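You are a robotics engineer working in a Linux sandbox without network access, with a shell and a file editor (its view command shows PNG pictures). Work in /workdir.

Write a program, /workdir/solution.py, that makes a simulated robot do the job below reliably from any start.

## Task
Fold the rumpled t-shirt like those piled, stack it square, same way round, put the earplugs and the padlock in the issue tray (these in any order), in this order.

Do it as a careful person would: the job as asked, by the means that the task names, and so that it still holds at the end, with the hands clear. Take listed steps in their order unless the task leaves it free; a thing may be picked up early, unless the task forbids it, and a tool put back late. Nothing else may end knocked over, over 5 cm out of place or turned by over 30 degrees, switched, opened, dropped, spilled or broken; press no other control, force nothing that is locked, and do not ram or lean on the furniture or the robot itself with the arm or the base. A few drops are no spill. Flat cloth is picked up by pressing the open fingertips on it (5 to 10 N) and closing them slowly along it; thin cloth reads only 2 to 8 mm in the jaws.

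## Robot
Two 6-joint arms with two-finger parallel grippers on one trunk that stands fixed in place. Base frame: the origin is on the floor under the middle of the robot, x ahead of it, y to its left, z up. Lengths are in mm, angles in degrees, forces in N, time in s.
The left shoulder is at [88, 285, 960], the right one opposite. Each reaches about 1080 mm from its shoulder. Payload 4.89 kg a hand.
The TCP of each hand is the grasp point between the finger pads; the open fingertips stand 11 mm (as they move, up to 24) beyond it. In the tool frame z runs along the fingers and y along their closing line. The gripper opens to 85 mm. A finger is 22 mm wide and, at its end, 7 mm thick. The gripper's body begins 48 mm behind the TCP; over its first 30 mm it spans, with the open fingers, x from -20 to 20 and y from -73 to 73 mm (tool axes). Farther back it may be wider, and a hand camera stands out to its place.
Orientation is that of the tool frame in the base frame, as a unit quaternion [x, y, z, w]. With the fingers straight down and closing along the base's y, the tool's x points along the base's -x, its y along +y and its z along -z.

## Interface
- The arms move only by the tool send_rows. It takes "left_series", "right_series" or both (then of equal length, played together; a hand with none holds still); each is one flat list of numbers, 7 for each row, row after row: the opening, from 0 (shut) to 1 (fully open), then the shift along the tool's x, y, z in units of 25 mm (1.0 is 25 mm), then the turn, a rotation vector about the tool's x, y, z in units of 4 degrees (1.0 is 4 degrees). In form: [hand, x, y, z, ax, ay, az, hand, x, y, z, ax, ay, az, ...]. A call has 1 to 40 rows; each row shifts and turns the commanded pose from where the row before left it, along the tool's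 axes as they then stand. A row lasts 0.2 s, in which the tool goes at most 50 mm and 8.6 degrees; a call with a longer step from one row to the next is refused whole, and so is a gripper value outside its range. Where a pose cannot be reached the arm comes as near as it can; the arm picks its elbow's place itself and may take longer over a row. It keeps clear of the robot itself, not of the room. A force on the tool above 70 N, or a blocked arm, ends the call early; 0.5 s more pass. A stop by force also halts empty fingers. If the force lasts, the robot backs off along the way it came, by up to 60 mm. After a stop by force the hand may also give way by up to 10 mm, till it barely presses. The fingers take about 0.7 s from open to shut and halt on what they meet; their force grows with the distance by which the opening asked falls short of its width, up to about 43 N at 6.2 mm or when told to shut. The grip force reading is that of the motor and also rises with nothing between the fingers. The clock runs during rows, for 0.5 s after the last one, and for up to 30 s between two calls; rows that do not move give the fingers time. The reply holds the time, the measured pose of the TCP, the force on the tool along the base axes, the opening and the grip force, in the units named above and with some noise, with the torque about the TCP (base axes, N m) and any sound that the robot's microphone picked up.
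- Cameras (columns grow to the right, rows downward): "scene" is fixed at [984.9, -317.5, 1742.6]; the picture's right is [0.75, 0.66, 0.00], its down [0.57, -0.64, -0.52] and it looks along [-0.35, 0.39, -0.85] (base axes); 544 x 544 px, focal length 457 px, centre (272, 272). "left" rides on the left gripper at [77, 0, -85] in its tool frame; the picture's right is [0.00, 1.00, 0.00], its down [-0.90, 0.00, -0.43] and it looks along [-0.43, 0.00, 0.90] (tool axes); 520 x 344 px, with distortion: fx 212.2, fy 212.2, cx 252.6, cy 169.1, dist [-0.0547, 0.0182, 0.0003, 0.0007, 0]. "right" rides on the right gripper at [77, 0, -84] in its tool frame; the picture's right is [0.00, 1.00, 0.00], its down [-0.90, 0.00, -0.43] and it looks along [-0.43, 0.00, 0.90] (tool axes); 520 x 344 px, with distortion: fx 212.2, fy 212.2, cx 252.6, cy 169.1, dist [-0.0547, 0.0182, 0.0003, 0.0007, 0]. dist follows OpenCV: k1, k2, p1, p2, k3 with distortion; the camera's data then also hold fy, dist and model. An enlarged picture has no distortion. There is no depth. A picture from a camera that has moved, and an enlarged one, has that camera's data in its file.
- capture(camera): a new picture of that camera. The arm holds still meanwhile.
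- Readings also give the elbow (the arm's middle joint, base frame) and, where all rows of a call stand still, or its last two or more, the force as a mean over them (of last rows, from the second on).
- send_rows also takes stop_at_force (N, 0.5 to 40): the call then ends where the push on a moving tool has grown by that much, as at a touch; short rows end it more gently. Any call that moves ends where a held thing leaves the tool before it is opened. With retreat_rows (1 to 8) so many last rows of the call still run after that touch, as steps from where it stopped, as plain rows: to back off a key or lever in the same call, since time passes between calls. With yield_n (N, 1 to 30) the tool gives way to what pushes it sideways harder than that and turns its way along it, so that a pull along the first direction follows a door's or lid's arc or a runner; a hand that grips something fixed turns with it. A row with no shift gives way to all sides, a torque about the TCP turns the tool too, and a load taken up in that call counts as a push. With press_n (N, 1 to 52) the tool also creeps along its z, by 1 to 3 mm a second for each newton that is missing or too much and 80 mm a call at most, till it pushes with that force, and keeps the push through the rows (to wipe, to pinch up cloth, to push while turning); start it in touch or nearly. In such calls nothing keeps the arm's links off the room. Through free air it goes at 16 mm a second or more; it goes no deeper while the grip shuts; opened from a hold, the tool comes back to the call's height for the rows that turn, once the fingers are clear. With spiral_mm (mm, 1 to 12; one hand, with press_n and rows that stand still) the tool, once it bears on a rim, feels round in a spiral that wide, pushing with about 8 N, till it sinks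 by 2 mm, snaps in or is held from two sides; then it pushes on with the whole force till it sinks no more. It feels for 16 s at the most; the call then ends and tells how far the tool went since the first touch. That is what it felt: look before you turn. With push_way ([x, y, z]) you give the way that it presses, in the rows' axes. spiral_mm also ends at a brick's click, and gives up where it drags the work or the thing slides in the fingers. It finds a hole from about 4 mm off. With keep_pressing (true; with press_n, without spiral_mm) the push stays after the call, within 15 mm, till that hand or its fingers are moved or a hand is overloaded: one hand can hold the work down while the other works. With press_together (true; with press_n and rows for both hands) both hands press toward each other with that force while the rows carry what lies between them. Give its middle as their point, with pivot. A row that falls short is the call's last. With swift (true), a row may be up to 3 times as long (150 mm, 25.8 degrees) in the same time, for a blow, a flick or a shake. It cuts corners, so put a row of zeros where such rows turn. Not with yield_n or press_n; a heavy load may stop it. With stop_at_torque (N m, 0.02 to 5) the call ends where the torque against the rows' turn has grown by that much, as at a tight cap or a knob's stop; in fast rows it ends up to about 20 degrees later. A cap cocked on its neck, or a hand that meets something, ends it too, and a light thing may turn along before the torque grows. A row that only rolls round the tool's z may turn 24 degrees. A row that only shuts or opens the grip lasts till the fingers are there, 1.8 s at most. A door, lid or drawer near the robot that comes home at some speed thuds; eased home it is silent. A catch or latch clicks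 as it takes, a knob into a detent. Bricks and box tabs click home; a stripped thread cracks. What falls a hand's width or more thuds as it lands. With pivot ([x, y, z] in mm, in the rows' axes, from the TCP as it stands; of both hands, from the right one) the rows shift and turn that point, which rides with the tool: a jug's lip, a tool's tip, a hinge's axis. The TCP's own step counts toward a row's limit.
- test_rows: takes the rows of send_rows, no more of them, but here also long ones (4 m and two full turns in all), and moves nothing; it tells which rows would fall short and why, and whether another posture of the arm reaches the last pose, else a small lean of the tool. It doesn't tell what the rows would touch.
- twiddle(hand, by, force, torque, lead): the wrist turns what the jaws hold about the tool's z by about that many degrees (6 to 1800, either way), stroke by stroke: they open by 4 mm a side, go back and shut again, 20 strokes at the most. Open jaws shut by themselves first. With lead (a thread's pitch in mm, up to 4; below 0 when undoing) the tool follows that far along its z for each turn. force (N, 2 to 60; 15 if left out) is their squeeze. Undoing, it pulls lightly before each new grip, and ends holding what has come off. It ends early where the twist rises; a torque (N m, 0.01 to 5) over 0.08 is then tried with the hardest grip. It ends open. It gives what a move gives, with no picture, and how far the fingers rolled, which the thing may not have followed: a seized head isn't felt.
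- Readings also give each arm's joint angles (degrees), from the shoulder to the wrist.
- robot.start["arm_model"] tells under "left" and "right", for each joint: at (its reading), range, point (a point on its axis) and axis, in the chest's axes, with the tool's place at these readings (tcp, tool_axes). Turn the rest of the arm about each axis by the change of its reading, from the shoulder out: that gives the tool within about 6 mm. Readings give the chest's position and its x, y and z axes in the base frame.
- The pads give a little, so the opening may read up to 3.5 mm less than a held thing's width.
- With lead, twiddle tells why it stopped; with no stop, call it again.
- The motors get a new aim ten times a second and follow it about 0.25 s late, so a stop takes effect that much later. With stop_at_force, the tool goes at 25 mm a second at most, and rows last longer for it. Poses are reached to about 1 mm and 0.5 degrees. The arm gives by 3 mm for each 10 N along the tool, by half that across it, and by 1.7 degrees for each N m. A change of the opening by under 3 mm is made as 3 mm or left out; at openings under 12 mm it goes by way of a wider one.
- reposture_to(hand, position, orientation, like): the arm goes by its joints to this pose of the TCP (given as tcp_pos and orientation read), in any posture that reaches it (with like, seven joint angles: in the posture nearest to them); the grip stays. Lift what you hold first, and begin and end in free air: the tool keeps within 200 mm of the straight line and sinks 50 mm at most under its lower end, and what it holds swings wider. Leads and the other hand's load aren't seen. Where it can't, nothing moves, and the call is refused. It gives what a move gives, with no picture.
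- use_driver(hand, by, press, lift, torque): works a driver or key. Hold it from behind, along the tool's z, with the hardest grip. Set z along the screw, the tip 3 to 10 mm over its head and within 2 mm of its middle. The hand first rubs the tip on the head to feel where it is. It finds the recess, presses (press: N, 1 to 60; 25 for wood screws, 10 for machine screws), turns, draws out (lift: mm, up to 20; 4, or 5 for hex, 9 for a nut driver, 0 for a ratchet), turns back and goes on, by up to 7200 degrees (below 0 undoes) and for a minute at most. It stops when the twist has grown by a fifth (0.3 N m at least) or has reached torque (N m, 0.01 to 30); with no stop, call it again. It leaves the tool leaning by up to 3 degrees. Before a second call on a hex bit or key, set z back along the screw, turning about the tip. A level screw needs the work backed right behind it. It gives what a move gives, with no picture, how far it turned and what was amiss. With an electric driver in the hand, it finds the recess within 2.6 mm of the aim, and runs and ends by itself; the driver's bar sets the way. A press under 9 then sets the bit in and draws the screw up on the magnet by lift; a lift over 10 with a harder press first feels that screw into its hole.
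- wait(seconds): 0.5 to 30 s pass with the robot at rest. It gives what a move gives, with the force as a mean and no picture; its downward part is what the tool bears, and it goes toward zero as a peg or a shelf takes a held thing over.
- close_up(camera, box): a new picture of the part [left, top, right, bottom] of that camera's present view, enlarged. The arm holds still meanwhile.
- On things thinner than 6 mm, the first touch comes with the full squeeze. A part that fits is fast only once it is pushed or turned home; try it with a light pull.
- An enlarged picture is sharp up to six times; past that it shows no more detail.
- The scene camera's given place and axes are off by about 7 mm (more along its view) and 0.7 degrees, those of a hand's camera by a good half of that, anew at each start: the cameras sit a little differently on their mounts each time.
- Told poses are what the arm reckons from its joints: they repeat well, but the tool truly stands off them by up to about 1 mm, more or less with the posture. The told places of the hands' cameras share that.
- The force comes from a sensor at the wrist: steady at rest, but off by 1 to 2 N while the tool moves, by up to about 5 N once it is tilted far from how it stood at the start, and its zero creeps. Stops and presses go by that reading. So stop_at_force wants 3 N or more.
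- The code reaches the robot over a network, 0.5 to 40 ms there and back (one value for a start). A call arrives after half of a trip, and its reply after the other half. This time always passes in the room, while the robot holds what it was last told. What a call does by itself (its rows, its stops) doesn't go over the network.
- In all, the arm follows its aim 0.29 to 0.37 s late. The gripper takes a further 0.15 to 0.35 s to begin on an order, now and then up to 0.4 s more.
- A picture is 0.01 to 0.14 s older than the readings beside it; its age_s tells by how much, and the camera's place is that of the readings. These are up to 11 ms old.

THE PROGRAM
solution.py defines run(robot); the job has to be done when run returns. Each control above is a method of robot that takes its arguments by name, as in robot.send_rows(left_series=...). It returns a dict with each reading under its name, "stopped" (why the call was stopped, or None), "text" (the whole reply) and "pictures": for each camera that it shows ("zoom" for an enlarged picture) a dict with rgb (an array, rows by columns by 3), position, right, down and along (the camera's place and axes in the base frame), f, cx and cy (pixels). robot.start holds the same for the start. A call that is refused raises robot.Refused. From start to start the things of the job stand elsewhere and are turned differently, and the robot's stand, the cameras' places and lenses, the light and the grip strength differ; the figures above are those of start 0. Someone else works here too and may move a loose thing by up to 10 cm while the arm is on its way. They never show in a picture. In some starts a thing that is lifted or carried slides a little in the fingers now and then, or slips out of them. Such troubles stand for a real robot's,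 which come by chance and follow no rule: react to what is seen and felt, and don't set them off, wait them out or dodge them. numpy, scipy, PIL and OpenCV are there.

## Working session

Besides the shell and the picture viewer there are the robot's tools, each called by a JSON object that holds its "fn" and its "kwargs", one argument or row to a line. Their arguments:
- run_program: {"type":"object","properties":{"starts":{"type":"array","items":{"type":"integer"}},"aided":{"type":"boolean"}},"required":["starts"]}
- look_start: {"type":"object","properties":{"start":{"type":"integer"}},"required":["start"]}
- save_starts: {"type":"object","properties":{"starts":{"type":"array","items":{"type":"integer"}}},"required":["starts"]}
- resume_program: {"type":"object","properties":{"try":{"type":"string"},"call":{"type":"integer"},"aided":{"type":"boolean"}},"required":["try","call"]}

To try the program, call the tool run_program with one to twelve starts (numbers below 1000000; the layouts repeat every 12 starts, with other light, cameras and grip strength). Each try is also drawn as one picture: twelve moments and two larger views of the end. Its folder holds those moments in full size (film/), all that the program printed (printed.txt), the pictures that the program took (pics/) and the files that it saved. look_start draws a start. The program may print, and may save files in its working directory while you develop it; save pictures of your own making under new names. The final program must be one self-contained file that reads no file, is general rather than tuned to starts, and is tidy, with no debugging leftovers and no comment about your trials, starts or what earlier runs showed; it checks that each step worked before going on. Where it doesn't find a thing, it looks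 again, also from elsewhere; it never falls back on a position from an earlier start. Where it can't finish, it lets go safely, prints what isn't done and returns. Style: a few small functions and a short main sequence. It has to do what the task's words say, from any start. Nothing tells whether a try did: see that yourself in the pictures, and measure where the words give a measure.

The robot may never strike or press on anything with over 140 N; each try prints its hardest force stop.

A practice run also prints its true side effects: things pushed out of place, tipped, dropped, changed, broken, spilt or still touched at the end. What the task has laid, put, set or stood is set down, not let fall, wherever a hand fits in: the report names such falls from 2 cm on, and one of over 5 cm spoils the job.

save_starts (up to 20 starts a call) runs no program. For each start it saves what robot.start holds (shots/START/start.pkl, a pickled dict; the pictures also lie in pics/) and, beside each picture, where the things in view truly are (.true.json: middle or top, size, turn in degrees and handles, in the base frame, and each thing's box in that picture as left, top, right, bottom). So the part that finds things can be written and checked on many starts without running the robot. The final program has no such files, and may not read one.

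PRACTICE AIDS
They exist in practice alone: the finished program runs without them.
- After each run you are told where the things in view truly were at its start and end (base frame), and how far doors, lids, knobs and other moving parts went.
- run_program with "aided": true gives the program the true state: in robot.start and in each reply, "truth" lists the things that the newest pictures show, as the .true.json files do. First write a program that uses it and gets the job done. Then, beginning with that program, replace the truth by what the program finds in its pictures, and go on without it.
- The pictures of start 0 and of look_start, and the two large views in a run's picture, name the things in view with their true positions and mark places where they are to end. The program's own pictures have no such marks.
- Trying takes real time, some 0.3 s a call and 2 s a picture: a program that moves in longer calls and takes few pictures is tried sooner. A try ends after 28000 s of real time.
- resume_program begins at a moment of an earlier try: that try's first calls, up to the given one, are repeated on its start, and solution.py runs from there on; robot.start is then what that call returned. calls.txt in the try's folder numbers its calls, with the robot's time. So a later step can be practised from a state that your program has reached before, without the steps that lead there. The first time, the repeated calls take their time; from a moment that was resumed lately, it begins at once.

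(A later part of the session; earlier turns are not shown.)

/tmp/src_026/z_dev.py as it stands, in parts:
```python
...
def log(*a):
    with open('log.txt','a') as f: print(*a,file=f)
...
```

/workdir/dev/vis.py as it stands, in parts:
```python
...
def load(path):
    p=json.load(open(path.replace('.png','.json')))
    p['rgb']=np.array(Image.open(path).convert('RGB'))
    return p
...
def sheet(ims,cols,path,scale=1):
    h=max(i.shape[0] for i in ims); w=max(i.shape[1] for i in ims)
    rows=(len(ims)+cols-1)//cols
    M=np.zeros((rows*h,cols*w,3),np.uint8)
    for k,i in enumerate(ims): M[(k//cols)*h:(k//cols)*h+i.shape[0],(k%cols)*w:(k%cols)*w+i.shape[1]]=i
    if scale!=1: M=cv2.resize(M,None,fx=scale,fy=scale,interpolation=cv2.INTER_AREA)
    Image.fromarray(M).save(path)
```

View /workdir/pics/t.png

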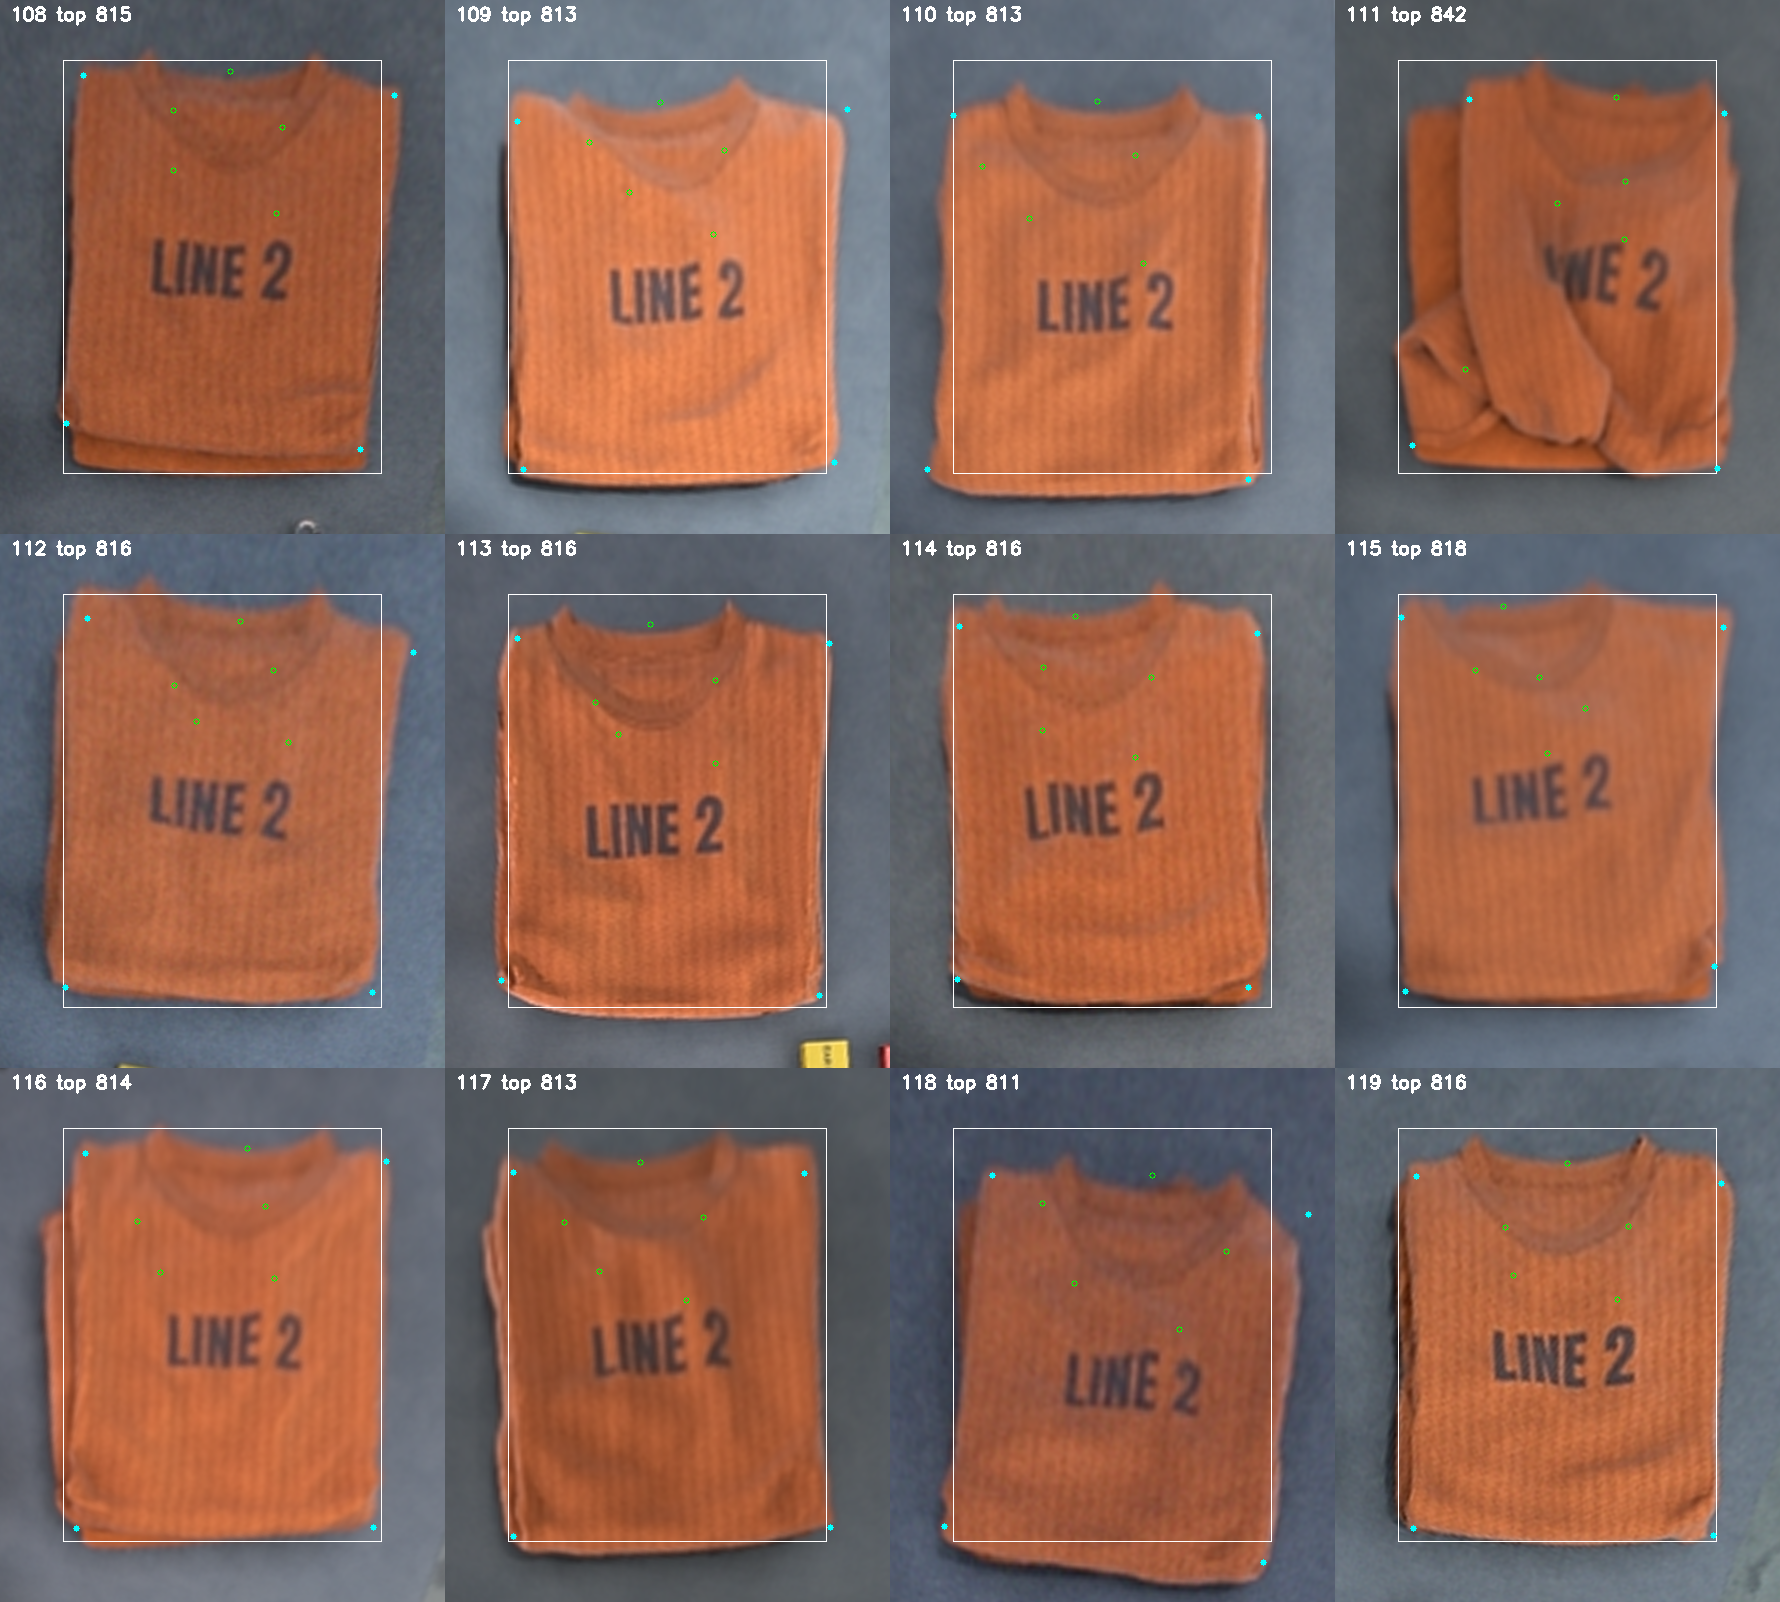

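```bash
cd /workdir; for s in 111 118 110 108 112; do echo "=== $s"; sed -n '/ packet own/,/== (fill_tray)/p' runs/026_start$s/log.txt | grep -v "== (" | grep -v "back own" | grep -v "staged" | cut -c1-235; done
```

```text
=== 111
    packet own [[664, 53, 741], [793, 49, 741], [687, 254, 741], [760, 230, 745]] neck [738, 366, 742] open 0.29 top 790.0 corners [[622, 373, 761], [587, 33, 767], [860, 14, 769], [891, 335, 751]]
#183 t=310.6 w=1885 packet (centre=([729., 196.]), yaw=88.7, length=(363.8), width=(272.0))
#186 t=314.0 w=1889 pile (centre=([ 924., -560.]), yaw=5.7, length=357.8, width=289.9)
#189 t=324.4 w=1909 dragged | l [690, 380, 1256] F[0, 1, 0] w84.8 g0.1 | r [838, -238, 785] F[1, -6, 10] w86.1 g1.4
#192 t=327.5 w=1914 pile (centre=([ 868., -234.]), yaw=3.5, length=358.4, width=291.1)
#196 t=337.9 w=1928 squeezed | l [831, -82, 774] F[0, 6, 2] w26.0 g0.1 | r [852, -386, 773] F[1, -6, 0] w26.0 g0.4
#197 t=345.5 w=1941 turned | l [568, -214, 773] F[-4, 1, 2] w26.0 g0.2 | r [872, -224, 774] F[6, -1, 0] w25.5 g0.0
#201 t=350.9 w=1948 pile (centre=([ 726., -200.]), yaw=90.0, length=362.0, width=286.0)
    turned pile [720, -196, 769] 0.0
    turned pile0 [725, -178, 749] -3.0
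#201 t=350.9 w=1948 goal (centre=([ 720., -191.]), yaw=88.7, length=358.4, width=291.1)
#204 t=358.5 w=2007 touch | l [609, 41, 778] F[0, 1, 2] w42.4 g0.3 | r [825, 29, 778] F[0, 1, 3] w42.4 g0.9
  stopped: stopped in row 1 (left hand): the held thing left the tool; the commanded pose is now the measured one
#205 t=360.1 w=2034 FAILED stack: stopped in row 1 (left hand): the held thing left the tool; the commanded pose is now the measured one
  CLOSE -25 body/cam [772.  40. 830.] [825.  30. 830.]
  CLOSE -20 body/cam [772.  40. 820.] [825.  30. 830.]
  CLOSE -27 body/cam [772.  39. 788.] [825.  30. 780.]
  CLOSE -23 body/cam [772.  39. 788.] [826.  31. 792.]
  CLOSE -25 body/cam [772.  39. 860.] [826.  31. 860.]
#213 t=377.4 w=2409 touch | l [608, 39, 769] F[0, 0, 1] w43.2 g0.0 | r [826, 29, 779] F[1, 1, 3] w41.6 g0.0
#214 t=383.1 w=2509 shut | l [609, 38, 769] F[-2, 1, 7] w2.1 g26.1 | r [826, 29, 777] F[-1, 0, 7] w8.3 g12.4
#215 t=386.0 w=2557 again | l [609, 38, 769] F[-2, 1, 7] w2.1 g25.4 | r [825, 28, 780] F[0, 1, 3] w7.3 g25.7
#216 t=392.1 w=2652 slid | l [598, -344, 815] F[0, 0, 0] w1.6 g26.0 | r [819, -362, 821] F[0, 2, 1] w7.3 g26.0
#221 t=399.4 w=2683 pile (centre=([ 730., -200.]), yaw=88.3, length=363.0, width=297.6)
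    stacked own [[634, -286, 783], [772, -110, 785], [712, -132, 780], [773, -163, 805]] neck [763, -35, 781] open 0.26 top 842.0 corners [[631, -41, 800], [591, -357, 781], [862, -367, 786], [900, -80, 748]]
    stacked pile [719, -203, 769] 0.0
    stacked pile0 [725, -181, 749] -3.0
#226 t=410.1 w=2724 squeezed | l [566, -215, 772] F[-5, 1, 1] w26.0 g0.4 | r [874, -224, 772] F[6, 0, -1] w26.0 g0.0
#227 t=417.6 w=2825 turned | l [877, -99, 772] F[0, 7, -1] w26.0 g0.1 | r [896, -407, 772] F[0, -5, -2] w26.0 g0.5
#231 t=422.6 w=2838 pile (centre=([ 905., -254.]), yaw=5.0, length=363.5, width=301.0)
    back pile [909, -249, 769] -83.0
    back pile0 [933, -241, 749] -83.0
#233 t=429.8 w=2843 push touch | l [691, 382, 1253] F[0, 0, 0] w85.3 g0.1 | r [896, -68, 761] F[0, 0, 2] w59.5 g0.3
#235 t=434.0 w=2872 pushed | l [691, 382, 1253] F[0, 0, 0] w85.3 g0.1 | r [910, -240, 764] F[0, 3, 2] w59.5 g0.5
#239 t=438.4 w=2879 pile (centre=([ 909., -402.]), yaw=1.5, length=361.5, width=299.1)
    back pile [915, -392, 769] -86.0
    back pile0 [940, -387, 749] -86.0
    home own [[817, -316, 783], [996, -448, 785], [972, -388, 780], [944, -451, 804]] neck [1071, -435, 781] open 0.26 top 842.0 corners [[745, -273, 781], [744, -549, 786], [1063, -533, 778], [1060, -303, 800]]
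    home pile [915, -392, 769] -86.0
    home pile0 [940, -387, 749] -86.0
=== 118
    packet own [[735, 57, 741], [886, 73, 742], [763, 258, 741], [864, 231, 745]] neck [831, 375, 742] open 0.31 top 781.0 corners [[686, 367, 754], [674, 41, 758], [963, 26, 760], [976, 358, 749]]
#175 t=321.7 w=2140 packet (centre=([808., 203.]), yaw=89.9, length=(365.9), width=(282.0))
#178 t=324.4 w=2144 pile (centre=([1048., -460.]), yaw=6.0, length=354.1, width=284.7)
#181 t=334.9 w=2195 dragged | l [690, 379, 1254] F[0, -1, 0] w85.1 g0.1 | r [841, -237, 786] F[1, -7, 10] w86.3 g1.6
#184 t=338.0 w=2202 pile (centre=([ 963., -236.]), yaw=4.3, length=354.9, width=289.1)
#188 t=348.2 w=2224 squeezed | l [921, -82, 773] F[-1, 6, 1] w25.1 g0.1 | r [946, -393, 771] F[1, -6, -1] w25.1 g0.7
#189 t=355.8 w=2342 turned | l [657, -212, 774] F[-5, 1, 1] w25.1 g0.0 | r [961, -211, 774] F[6, -2, 0] w25.1 g0.0
#193 t=361.5 w=2363 pile (centre=([ 801., -169.]), yaw=89.1, length=370.3, width=288.5)
    turned pile [808, -172, 769] 1.0
    turned pile0 [819, -155, 749] -5.0
#193 t=361.5 w=2363 goal (centre=([ 808., -183.]), yaw=89.9, length=354.9, width=289.1)
#196 t=369.1 w=2426 touch | l [686, 43, 777] F[2, 0, 3] w42.6 g0.1 | r [913, 36, 776] F[-1, -2, 1] w42.6 g0.4
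#197 t=372.4 w=2492 shut | l [690, 42, 773] F[-1, 1, 7] w1.9 g31.9 | r [914, 36, 775] F[-2, -1, 6] w4.9 g32.4
#198 t=378.5 w=2593 slid | l [683, -338, 818] F[1, 1, 1] w1.9 g31.5 | r [916, -350, 821] F[-1, 0, -1] w4.9 g32.0
#203 t=385.6 w=2635 pile (centre=([ 807., -179.]), yaw=89.3, length=370.5, width=306.5)
    stacked own [[725, -50, 789], [894, -73, 785], [763, -118, 785], [861, -148, 788]] neck [821, -11, 781] open 0.31 top 817.0 corners [[968, -28, 788], [678, -31, 802], [671, -346, 790], [955, -354, 789]]
    stacked pile [808, -172, 769] 1.0
    stacked pile0 [819, -155, 749] -5.0
#208 t=396.2 w=2675 squeezed | l [653, -210, 771] F[-1, 0, 0] w25.8 g0.1 | r [961, -211, 773] F[1, -2, 0] w25.5 g0.1
#209 t=403.8 w=2779 turned | l [930, -97, 772] F[0, 6, 0] w25.8 g0.5 | r [945, -407, 772] F[0, -5, -1] w25.5 g0.3
#213 t=408.9 w=2798 pile (centre=([ 952., -251.]), yaw=0.0, length=366.0, width=308.0)
    back pile [990, -244, 769] -84.0
    back pile0 [1013, -238, 749] -84.0
#215 t=416.1 w=2803 push touch | l [692, 381, 1253] F[1, 0, 0] w85.1 g0.2 | r [890, -62, 762] F[0, 0, 1] w58.9 g0.2
#217 t=418.6 w=2815 pushed | l [692, 381, 1253] F[1, 0, 0] w85.1 g0.1 | r [913, -123, 766] F[-1, 3, 0] w58.9 g0.0
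#221 t=423.2 w=2824 pile (centre=([ 960., -277.]), yaw=0.0, length=366.0, width=308.0)
    back pile [997, -269, 769] -84.0
    back pile0 [1019, -260, 749] -84.0
#223 t=429.6 w=2829 push touch | l [690, 380, 1255] F[1, 0, 0] w85.1 g0.2 | r [749, -270, 760] F[-1, 0, 1] w59.7 g0.0
#225 t=432.7 w=2847 pushed | l [690, 380, 1255] F[0, 0, 0] w85.1 g0.2 | r [859, -273, 765] F[-3, -1, 0] w59.7 g0.1
#229 t=436.7 w=2861 pile (centre=([1018., -286.]), yaw=-2.0, length=366.4, width=305.6)
    back pile [1057, -279, 769] -87.0
    back pile0 [1067, -271, 749] -86.0
    home own [[1172, -210, 789], [1137, -378, 786], [1101, -243, 785], [1065, -339, 788]] neck [1202, -308, 781] open 0.3 top 811.0 corners [[877, -137, 790], [859, -426, 774], [1174, -450, 768], [1194, -164, 802]]
    home pile [1057, -279, 769] -87.0
    home pile0 [1067, -271, 749] -86.0
=== 110
    packet own [[662, 63, 741], [802, 55, 741], [718, 239, 741], [819, 202, 745]] neck [788, 353, 742] open 0.29 top 787.0 corners [[662, 347, 757], [627, 27, 760], [910, 10, 758], [933, 333, 748]]
#182 t=311.8 w=1798 packet (centre=([775., 186.]), yaw=87.0, length=(361.8), width=(278.0))
#185 t=315.9 w=1804 pile (centre=([ 919., -600.]), yaw=-6.7, length=354.9, width=289.4)
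#188 t=327.6 w=1815 dragged | l [689, 381, 1256] F[0, -1, 0] w85.2 g0.0 | r [883, -244, 785] F[-1, -7, 11] w86.4 g2.4
  stopped: stopped in row 3 (right hand): the held thing left the tool; the commanded pose is now the measured one
#192 t=331.5 w=1820 pile (centre=([ 912., -249.]), yaw=-7.4, length=354.5, width=292.4)
#196 t=341.8 w=1831 squeezed | l [904, -95, 777] F[-1, 6, 2] w26.1 g0.2 | r [863, -401, 773] F[-1, -5, 0] w25.2 g0.2
#197 t=349.3 w=1861 turned | l [602, -219, 772] F[-4, 1, 2] w26.1 g0.3 | r [906, -233, 774] F[5, -1, 0] w25.2 g0.1
#201 t=355.5 w=1870 pile (centre=([ 751., -191.]), yaw=89.0, length=363.1, width=284.5)
    turned pile [754, -188, 769] -1.0
    turned pile0 [762, -171, 749] -4.0
#201 t=355.5 w=1870 goal (centre=([ 755., -198.]), yaw=87.0, length=354.5, width=292.4)
#204 t=364.4 w=1937 touch | l [647, 34, 775] F[0, -1, 2] w42.9 g0.0 | r [871, 16, 774] F[0, 0, 3] w42.9 g0.3
#205 t=366.6 w=1989 shut | l [648, 34, 774] F[-1, 0, 6] w4.8 g37.8 | r [872, 16, 773] F[-2, 0, 5] w4.5 g37.5
#206 t=373.6 w=2143 slid | l [625, -346, 817] F[-1, 0, 1] w4.5 g38.0 | r [852, -370, 821] F[-1, 1, 1] w4.5 g37.6
#211 t=380.7 w=2256 pile (centre=([ 752., -202.]), yaw=90.0, length=370.0, width=290.0)
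    stacked own [[655, -86, 787], [789, -85, 787], [693, -141, 784], [796, -183, 790]] neck [754, -36, 781] open 0.31 top 813.0 corners [[901, -51, 789], [626, -49, 796], [603, -362, 801], [889, -379, 805]]
    stacked pile [754, -188, 769] -1.0
    stacked pile0 [762, -171, 749] -4.0
#216 t=391.3 w=2391 squeezed | l [602, -218, 772] F[-5, 0, -1] w25.2 g0.2 | r [909, -235, 773] F[5, -1, 0] w26.1 g0.4
#217 t=398.8 w=2557 turned | l [948, -97, 773] F[-1, 6, -1] w25.2 g0.5 | r [898, -401, 773] F[0, -6, 0] w26.1 g0.5
#221 t=404.1 w=2596 pile (centre=([ 939., -243.]), yaw=-10.6, length=363.6, width=296.8)
    back pile [965, -258, 769] -99.0
    back pile0 [987, -267, 749] -98.0
#223 t=411.2 w=2602 push touch | l [688, 378, 1254] F[0, 0, 0] w85.2 g0.0 | r [965, -62, 770] F[0, 1, 0] w60.3 g0.1
#225 t=415.8 w=2662 pushed | l [688, 378, 1254] F[0, 0, -1] w85.2 g0.0 | r [941, -267, 775] F[0, 3, 0] w60.3 g0.1
#229 t=420.5 w=2677 pile (centre=([ 924., -415.]), yaw=-8.5, length=363.6, width=297.4)
    back pile [950, -429, 769] -98.0
    back pile0 [973, -426, 749] -96.0
#231 t=428.3 w=2686 push touch | l [690, 380, 1256] F[0, 0, 0] w85.2 g0.1 | r [965, -239, 763] F[0, 1, 1] w58.8 g0.8
#233 t=431.4 w=2713 pushed | l [690, 380, 1256] F[0, 0, -1] w85.2 g0.1 | r [947, -338, 771] F[0, 5, 7] w59.1 g1.8
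#237 t=436.8 w=2735 pile (centre=([ 913., -486.]), yaw=-8.4, length=364.1, width=296.6)
    back pile [940, -499, 769] -97.0
    back pile0 [963, -496, 749] -96.0
    home own [[1044, -394, 787], [1037, -532, 787], [992, -430, 784], [939, -527, 790]] neck [1089, -504, 781] open 0.3 top 813.0 corners [[779, -312, 784], [735, -597, 801], [1058, -646, 790], [1092, -374, 793]]
    home pile [940, -499, 769] -97.0
    home pile0 [963, -496, 749] -96.0
=== 108
    packet own [[732, 29, 748], [823, 60, 742], [719, 245, 741], [815, 224, 745]] neck [768, 354, 742] open 0.29 top 789.0 corners [[918, 348, 746], [637, 338, 757], [660, 11, 757], [928, 24, 749]]
#162 t=266.8 w=1793 packet (centre=([781., 192.]), yaw=91.9, length=(355.6), width=(274.0))
#165 t=270.0 w=1796 pile (centre=([ 926., -524.]), yaw=9.0, length=354.2, width=286.9)
#168 t=280.1 w=1821 dragged | l [690, 380, 1255] F[0, 0, 0] w85.1 g0.0 | r [887, -239, 786] F[1, -7, 9] w86.0 g1.3
#171 t=283.2 w=1829 pile (centre=([ 917., -243.]), yaw=8.7, length=354.6, width=289.5)
#175 t=293.7 w=1843 squeezed | l [869, -94, 775] F[0, 5, 0] w25.6 g0.1 | r [913, -400, 772] F[0, -6, -1] w25.2 g0.1
#176 t=301.2 w=1867 turned | l [644, -222, 775] F[-4, 0, 0] w25.6 g0.0 | r [947, -213, 774] F[5, -2, 1] w25.2 g0.1
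#180 t=306.8 w=1875 pile (centre=([ 794., -188.]), yaw=92.1, length=363.3, width=285.3)
    turned pile [793, -188, 769] 3.0
    turned pile0 [796, -171, 749] 0.0
#180 t=306.8 w=1875 goal (centre=([ 794., -189.]), yaw=91.9, length=354.6, width=289.5)
#183 t=314.7 w=1938 touch | l [666, 33, 775] F[2, -3, 0] w42.5 g0.2 | r [887, 35, 777] F[-2, 2, 2] w42.5 g0.9
#184 t=320.4 w=2040 shut | l [670, 32, 773] F[-1, -2, 9] w6.5 g3.8 | r [888, 35, 774] F[-3, 0, 6] w7.6 g8.4
#185 t=327.6 w=2146 again | l [670, 32, 775] F[2, -3, 1] w3.6 g11.9 | r [888, 35, 776] F[-1, 0, 2] w4.0 g34.9
#186 t=333.7 w=2379 slid | l [679, -347, 816] F[3, -2, -2] w3.6 g11.8 | r [904, -351, 821] F[-1, 2, 0] w4.0 g35.2
#191 t=341.1 w=2450 pile (centre=([ 798., -197.]), yaw=92.4, length=367.9, width=296.9)
    stacked own [[736, -76, 788], [835, -80, 786], [741, -128, 798], [839, -156, 789]] neck [784, -34, 781] open 0.27 top 817.0 corners [[932, -40, 801], [653, -53, 799], [672, -364, 789], [937, -359, 787]]
    stacked pile [798, -207, 769] 6.0
    stacked pile0 [796, -172, 749] 0.0
#196 t=351.9 w=2515 squeezed | l [641, -221, 771] F[-4, -1, 0] w25.2 g0.0 | r [946, -212, 773] F[3, -1, 0] w25.6 g0.1
#197 t=359.5 w=2637 turned | l [863, -102, 777] F[-4, 8, 7] w25.6 g1.4 | r [902, -407, 773] F[2, -6, -1] w25.6 g0.2
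#201 t=364.7 w=2655 pile (centre=([ 896., -258.]), yaw=7.7, length=376.0, width=292.7)
    back pile [896, -253, 769] -80.0
    back pile0 [929, -242, 749] -83.0
#203 t=372.2 w=2664 push touch | l [688, 380, 1247] F[0, -1, 0] w85.1 g0.1 | r [864, -82, 760] F[0, 0, 2] w59.2 g0.7
#205 t=375.8 w=2695 pushed | l [688, 380, 1247] F[0, -1, 0] w85.1 g0.0 | r [892, -208, 765] F[0, 3, 1] w59.2 g0.3
#209 t=380.0 w=2703 pile (centre=([ 916., -365.]), yaw=6.8, length=377.1, width=294.1)
    back pile [917, -359, 769] -81.0
    back pile0 [950, -347, 749] -84.0
    home own [[1049, -294, 787], [1049, -393, 786], [996, -302, 799], [972, -400, 788]] neck [1092, -339, 781] open 0.28 top 815.0 corners [[1067, -209, 799], [756, -243, 789], [774, -508, 787], [1093, -488, 798]]
    home pile [917, -359, 769] -81.0
    home pile0 [950, -347, 749] -84.0
=== 112
    packet own [[661, 80, 741], [747, 71, 741], [668, 261, 741], [749, 264, 744]] neck [710, 378, 742] open 0.3 top 785.0 corners [[861, 362, 747], [580, 373, 766], [580, 26, 751], [858, 48, 765]]
#184 t=308.2 w=2083 packet (centre=([713., 211.]), yaw=92.7, length=(348.8), width=(280.0))
#187 t=312.5 w=2086 pile (centre=([ 901., -626.]), yaw=12.2, length=364.3, width=292.8)
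#190 t=324.8 w=2098 dragged | l [690, 380, 1256] F[0, 0, 0] w85.2 g0.1 | r [829, -229, 787] F[0, -6, 11] w85.9 g1.9
#193 t=328.8 w=2102 pile (centre=([ 860., -230.]), yaw=12.0, length=365.1, width=296.0)
#197 t=339.1 w=2117 squeezed | l [799, -84, 773] F[0, 0, 0] w25.9 g0.1 | r [868, -388, 774] F[0, -2, 0] w25.9 g0.1
#198 t=346.6 w=2125 turned | l [580, -207, 774] F[-5, -1, 1] w25.7 g0.0 | r [885, -193, 773] F[6, -1, 0] w25.9 g0.2
#202 t=353.0 w=2131 pile (centre=([ 738., -173.]), yaw=93.2, length=368.4, width=291.6)
    turned pile [731, -182, 769] 4.0
    turned pile0 [732, -167, 749] 0.0
#202 t=353.0 w=2131 goal (centre=([ 731., -172.]), yaw=92.7, length=365.1, width=296.0)
#205 t=360.8 w=2251 touch | l [601, 53, 778] F[-1, -2, 3] w42.5 g0.7 | r [825, 58, 779] F[0, 1, 3] w42.7 g0.3
#206 t=366.5 w=2447 shut | l [603, 52, 774] F[-1, 0, 7] w5.3 g7.9 | r [826, 58, 775] F[0, -1, 7] w3.1 g34.0
#207 t=369.9 w=2514 again | l [603, 53, 775] F[0, -2, 3] w3.6 g33.8 | r [826, 58, 775] F[0, -1, 7] w3.1 g33.5
#208 t=376.2 w=2626 slid | l [615, -337, 816] F[0, -1, 2] w3.6 g33.4 | r [846, -338, 820] F[0, 1, 1] w3.1 g33.7
#213 t=383.1 w=2657 pile (centre=([ 740., -173.]), yaw=90.0, length=368.0, width=314.0)
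    stacked own [[676, -82, 787], [763, -63, 788], [698, -114, 786], [782, -126, 792]] neck [730, -20, 781] open 0.3 top 817.0 corners [[887, -37, 796], [594, -29, 793], [600, -362, 791], [874, -343, 800]]
    stacked pile [731, -182, 769] 4.0
    stacked pile0 [732, -167, 749] 0.0
#218 t=394.1 w=2692 squeezed | l [578, -205, 772] F[-4, -1, 1] w25.2 g0.0 | r [884, -194, 773] F[6, 0, 0] w25.9 g0.4
#219 t=401.6 w=2791 turned | l [790, -109, 774] F[0, 1, 0] w25.7 g0.0 | r [852, -414, 773] F[0, 0, 0] w25.9 g0.1
#223 t=407.5 w=2802 pile (centre=([ 843., -250.]), yaw=12.2, length=371.0, width=310.4)
    back pile [840, -254, 769] -74.0
    back pile0 [851, -252, 749] -75.0
#225 t=415.8 w=2808 push touch | l [692, 377, 1256] F[0, 0, 0] w84.7 g0.1 | r [811, -62, 761] F[-1, -1, 3] w59.3 g0.1
#227 t=420.6 w=2848 pushed | l [692, 377, 1256] F[0, 0, 0] w84.7 g0.1 | r [852, -270, 765] F[0, 3, 2] w59.3 g0.5
#231 t=425.8 w=2856 pile (centre=([ 871., -420.]), yaw=9.0, length=371.2, width=311.1)
    back pile [869, -423, 769] -77.0
    back pile0 [881, -418, 749] -79.0
#233 t=432.6 w=2862 push touch | l [690, 380, 1255] F[0, 0, 0] w84.7 g0.1 | r [830, -234, 761] F[0, 0, 2] w59.5 g0.3
#235 t=436.0 w=2887 pushed | l [690, 380, 1255] F[0, 0, 0] w84.7 g0.0 | r [861, -351, 764] F[0, 2, 1] w59.5 g0.9
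#239 t=440.4 w=2895 pile (centre=([ 883., -502.]), yaw=6.0, length=371.5, width=310.6)
    back pile [881, -502, 769] -80.0
    back pile0 [893, -495, 749] -82.0
    home own [[976, -442, 787], [1004, -527, 788], [947, -467, 786], [943, -552, 792]] neck [1043, -490, 781] open 0.3 top 816.0 corners [[1021, -354, 792], [691, -392, 792], [734, -665, 798], [1042, -648, 790]]
    home pile [881, -502, 769] -80.0
    home pile0 [893, -495, 749] -82.0
```

```bash
cd /workdir; python3 dev/fin.py 026 stacked 4 > /tmp/o.txt; cat /tmp/o.txt; python3 dev/shoulder.py 026
```

```text
108 top 817.0 open 0.27 neck [174.   4.] corners [[152, 151], [168, -128], [-143, -142], [-166, 122]] hem [[137, -48], [122, 50]] low slab [35.  2.] -6.0
109 top 813.0 open 0.3 neck [152. -14.] corners [[143, 155], [139, -137], [-180, -141], [-179, 139]] hem [[113, -78], [105, 42]] low slab [16.  9.] -6.0
110 top 813.0 open 0.31 neck [152.  -3.] corners [[140, 145], [137, -130], [-177, -148], [-189, 138]] hem [[100, -101], [104, 33]] low slab [17.  8.] -3.0
111 top 842.0 open 0.26 neck [168.  44.] corners [[162, -88], [-154, -128], [-164, 143], [123, 181]] hem [[-83, -85], [93, 53]] low slab [22.  6.] -3.0
112 top 817.0 open 0.3 neck [162.  10.] corners [[134, 166], [162, -126], [-170, -143], [-171, 131]] hem [[104, -48], [116, 40]] low slab [15.  2.] -4.0
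113 top 815.0 open 0.3 neck [158. -11.] corners [[140, 150], [147, -130], [-162, -145], [-176, 140]] hem [[89, -60], [107, 47]] low slab [17.  2.] -2.0
114 top 816.0 open 0.29 neck [166. -35.] corners [[148, 130], [150, -145], [-158, -144], [-165, 125]] hem [[119, -63], [110, 33]] low slab [17.  7.] -4.0
115 top 818.0 open 0.3 neck [176. -50.] corners [[156, 147], [165, -141], [-170, -139], [-148, 141]] hem [[118, -76], [84, 23]] low slab [17.  3.] -3.0
116 top 813.0 open 0.31 neck [165.  24.] corners [[150, 147], [154, -128], [-177, -132], [-177, 134]] hem [[99, -76], [111, 39]] low slab [19.  5.] -3.0
117 top 813.0 open 0.3 neck [155. -22.] corners [[143, 125], [146, -136], [-181, -138], [-175, 147]] hem [[101, -91], [105, 33]] low slab [19. 12.] -5.0
118 top 817.0 open 0.31 neck [161.  16.] corners [[141, 162], [143, -128], [-172, -140], [-185, 144]] hem [[123, -81], [97, 88]] low slab [17. 11.] -6.0
119 top 817.0 open 0.29 neck [156.  -1.] corners [[138, 136], [143, -136], [-174, -135], [-177, 134]] hem [[97, -56], [99, 54]] low slab [19.  6.] -4.0
026_start108 d 135 pinch [818.0, 301.0] ideal-tip -243 -armpit -153 -corner -167 -neck 131
026_start109 d 134 pinch [844.0, 188.0] ideal-tip -194 -armpit -146 -corner -154 -neck 125
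026_start110 d 142 pinch [774.0, 210.0] ideal-tip -256 -armpit -162 -corner -184 -neck 123
026_start111 d 140 pinch [728.0, 239.0] ideal-tip -242 -armpit -170 -corner -202 -neck 135
026_start112 d 124 pinch [760.0, 180.0] ideal-tip -206 -armpit -148 -corner -174 -neck 143
026_start113 d 140 pinch [738.0, 326.0] ideal-tip -234 -armpit -162 -corner -184 -neck 126
026_start114 d 160 pinch [839.0, 394.0] ideal-tip -265 -armpit -169 -corner -171 -neck 109
026_start115 d 166 pinch [812.0, 237.0] ideal-tip -216 -armpit -188 -corner -216 -neck 109
026_start116 d 123 pinch [751.0, 217.0] ideal-tip -228 -armpit -140 -corner -154 -neck 127
026_start117 d 147 pinch [849.0, 228.0] ideal-tip -238 -armpit -168 -corner -188 -neck 83
026_start118 d 125 pinch [845.0, 348.0] ideal-tip -182 -armpit -126 -corner -116 -neck 146
026_start119 d 139 pinch [774.0, 186.0] ideal-tip -251 -armpit -149 -corner -155 -neck 111
```

View /workdir/pics/t.png

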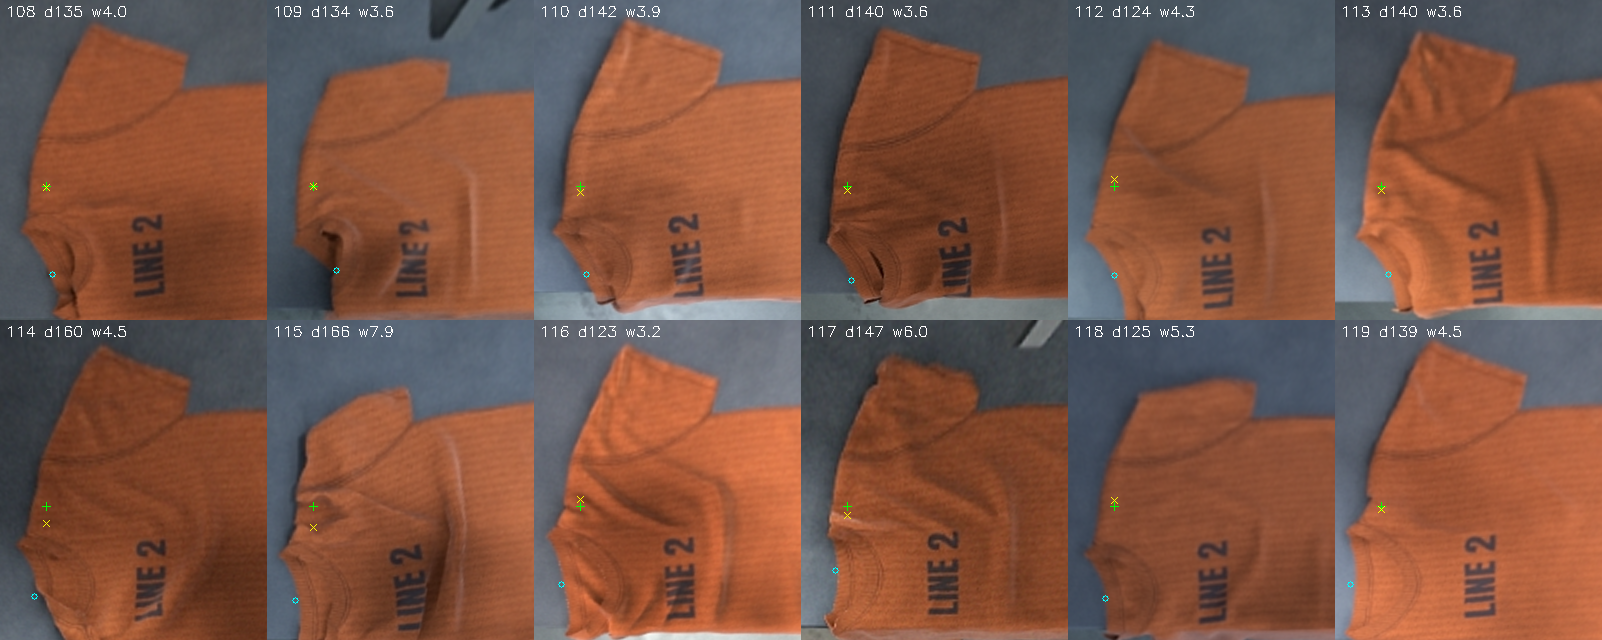

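```bash
cd /workdir; cat > dev/ret.py <<'E'
import sys,glob,re,numpy as np,os
nums=lambda t:[float(v) for v in re.findall(r'-?\d+\.?\d*',t)]
def local(S,P):
    a=np.radians(P[3]+90); u=np.array([np.cos(a),np.sin(a)]); v=np.array([u[1],-u[0]])
    q=np.array(S[:15]).reshape(5,3)[:,:2]-P[:2]; return np.c_[q@u,q@v]
for run in sys.argv[1].split(','):
  for d in sorted(glob.glob(f'/workdir/runs/{run}_*'),key=lambda p:int(re.findall(r'\d+',p)[-1])):
    L=open(d+'/log.txt').read().split('\n'); st=[]
    for i,l in enumerate(L):
        if re.match(r'\s+(stacked|back) own',l): st.append((nums(l),nums(L[i+1]),nums(L[i+2].split('pile0')[1])))
    if len(st)<2: continue
    ref=local(*st[0][:2]); out=''
    for S,P,P0 in st[1:]:
        m=(local(S,P)-ref).mean(0); lo=local(P0[:3]*5,P)[0]
        out+=f' | shirt {m[0]:3.0f} {m[1]:3.0f} low {lo[0]:2.0f} {lo[1]:3.0f} {P0[3]-P[3]:2.0f} at {P[0]:.0f} {P[1]:.0f} {P[3]+90:.0f}'
    k=[i for i,l in enumerate(L) if '(return_pile)' in l][0]
    sq=nums(next(l for l in L[k:] if 'squeezed' in l).split('|',1)[1]); t=nums(next(l for l in L[k:] if ' turned |' in l).split('|',1)[1])
    f=lambda n:'%.0f/%.0f d%.0f'%(np.hypot(*n[3:5]),np.hypot(*n[11:13]),np.hypot(n[0]-n[8],n[1]-n[9]))
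    print(os.path.basename(d)[9:],'x%.0f'%sq[8],f(sq),'>',f(t),'hands %.0f'%(np.degrees(np.arctan2(t[1]-t[9],t[0]-t[8]))-90),out)
E
python3 dev/ret.py 025,026
```

```text
96 x932 5/6 d307 > 6/5 d308 hands 7  | shirt  -5 -11 low 22  -6  4 at 917 -253 6 | shirt  -5 -11 low 22 -12  4 at 925 -367 3
97 x1018 2/1 d306 > 8/4 d310 hands -3  | shirt   2   2 low 31   9 -4 at 969 -250 1 | shirt  -2   4 low 31 -20 -2 at 997 -515 14
98 x934 3/4 d304 > 8/5 d308 hands -9  | shirt   3  -1 low 15   5 -2 at 958 -255 -9 | shirt   2   2 low 18  -7 -1 at 950 -495 -1
99 x877 6/5 d304 > 3/1 d317 hands 5  | shirt   1   4 low 16  -5  0 at 887 -251 12 | shirt   0   4 low 16  -3 -1 at 922 -398 13
100 x892 3/1 d306 > 8/4 d304 hands 11  | shirt   1   0 low 14  -1  0 at 834 -256 13 | shirt   1   1 low 12  -0  0 at 900 -508 14
101 x890 6/6 d305 > 7/5 d306 hands -3  | shirt  -0   0 low 15   7 -3 at 862 -249 -2 | shirt  -0   0 low 16   5 -2 at 865 -291 -1
102 x926 6/4 d303 > 9/5 d307 hands -4  | shirt   3   3 low 13   3  1 at 973 -253 -5 | shirt   2   3 low 15  -9  1 at 963 -404 -2
103 x918 6/8 d305 > 7/0 d310 hands 4  | shirt  -0   6 low 14 -11  1 at 911 -248 6 | shirt  -0   6 low 14  -9  0 at 927 -349 7
104 x881 2/2 d307 > 6/5 d308 hands -2  | shirt   3  -2 low 20  -5  4 at 892 -252 -3 | shirt   2  -3 low 21  -5  5 at 890 -378 -5
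105 x973 1/4 d306 > 3/1 d327 hands 8  | shirt  -3   9 low 12   2 -2 at 967 -239 18 | shirt  -3  10 low 10   5 -2 at 1014 -369 20
107 x889 7/7 d305 > 1/1 d321 hands 14  | shirt   1   0 low  9   8 -1 at 860 -244 23 | shirt   0  -0 low  7   9 -1 at 989 -472 27
108 x946 4/3 d305 > 9/6 d307 hands 7  | shirt   2   3 low 34  -5 -3 at 896 -253 10 | shirt   3   4 low 34  -7 -3 at 917 -359 9
109 x978 5/6 d303 > 6/4 d310 hands -1  | shirt  -1  -0 low 16  10 -4 at 970 -253 -4 | shirt  -1   8 low 17  -3 -4 at 984 -433 3 | shirt  -1   9 low 16  -8 -4 at 983 -511 7
110 x909 5/5 d307 > 6/6 d308 hands -9  | shirt  -4 -13 low 23   5  1 at 965 -258 -9 | shirt  -5 -14 low 22  -6  2 at 950 -429 -8 | shirt  -5 -13 low 22  -6  1 at 940 -499 -7
111 x874 5/6 d308 > 7/5 d309 hands 4  | shirt -13   3 low 25  -5  0 at 909 -249 7 | shirt -14   7 low 25  -3  0 at 915 -392 4
112 x884 4/6 d306 > 1/0 d311 hands 11  | shirt   1   1 low 11   1 -1 at 840 -254 16 | shirt   1   3 low 13  -2 -2 at 869 -423 13 | shirt   0   5 low 13  -5 -2 at 881 -502 10
113 x880 7/4 d304 > 7/6 d305 hands -3  | shirt   0  -4 low 16   3 -1 at 863 -250 -1 | shirt   1  -4 low 16   4  0 at 860 -292 -3
114 x952 4/3 d304 > 7/6 d313 hands -4  | shirt   1   0 low 18   9 -3 at 968 -253 -6 | shirt   1   2 low 18   4 -2 at 969 -397 -4
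115 x930 2/3 d304 > 9/6 d309 hands 3  | shirt   0  -2 low 16   0 -3 at 916 -252 4 | shirt  -1   2 low 16  -4 -2 at 915 -355 4
116 x895 11/1 d335 > 9/5 d332 hands -1  | shirt   3   1 low  3  -3  6 at 899 -237 17 | shirt   4  -0 low  2  -3  6 at 916 -372 19
117 x991 1/4 d309 > 6/5 d311 hands 6  | shirt  -0  -2 low 21  -4  0 at 969 -255 4 | shirt   0  -1 low 21 -10  0 at 991 -375 8
118 x961 1/2 d308 > 6/5 d310 hands 3  | shirt -16  14 low 24  -4  0 at 990 -244 6 | shirt -15  14 low 23  -7  0 at 997 -269 6 | shirt -14  14 low 10  -7  1 at 1057 -279 3
119 x885 3/6 d303 > 1/0 d314 hands 14  | shirt  -0   1 low 12   5 -2 at 862 -249 20 | shirt  -1   6 low 12   5 -2 at 905 -416 20 | shirt  -1  10 low 12   6 -2 at 921 -502 21
```

```bash
cd /workdir; python3 - <<'E'
import sys,glob,os,re; sys.path.insert(0,'dev')
from vis import *
ims=[]
for s in (108,109,112,118):
    zs=sorted(glob.glob(f'runs/026_start{s}/pics/*scene.png'),key=lambda f:int(os.path.basename(f).split('_')[0]))
    for z in zs[-2:]:
        im=np.ascontiguousarray(load(z)['rgb']); cv2.putText(im,str(s),(10,25),0,.8,(255,255,255),2); ims.append(im)
sheet(ims,4,'pics/t.png')
E
```

```text
(no output)
```

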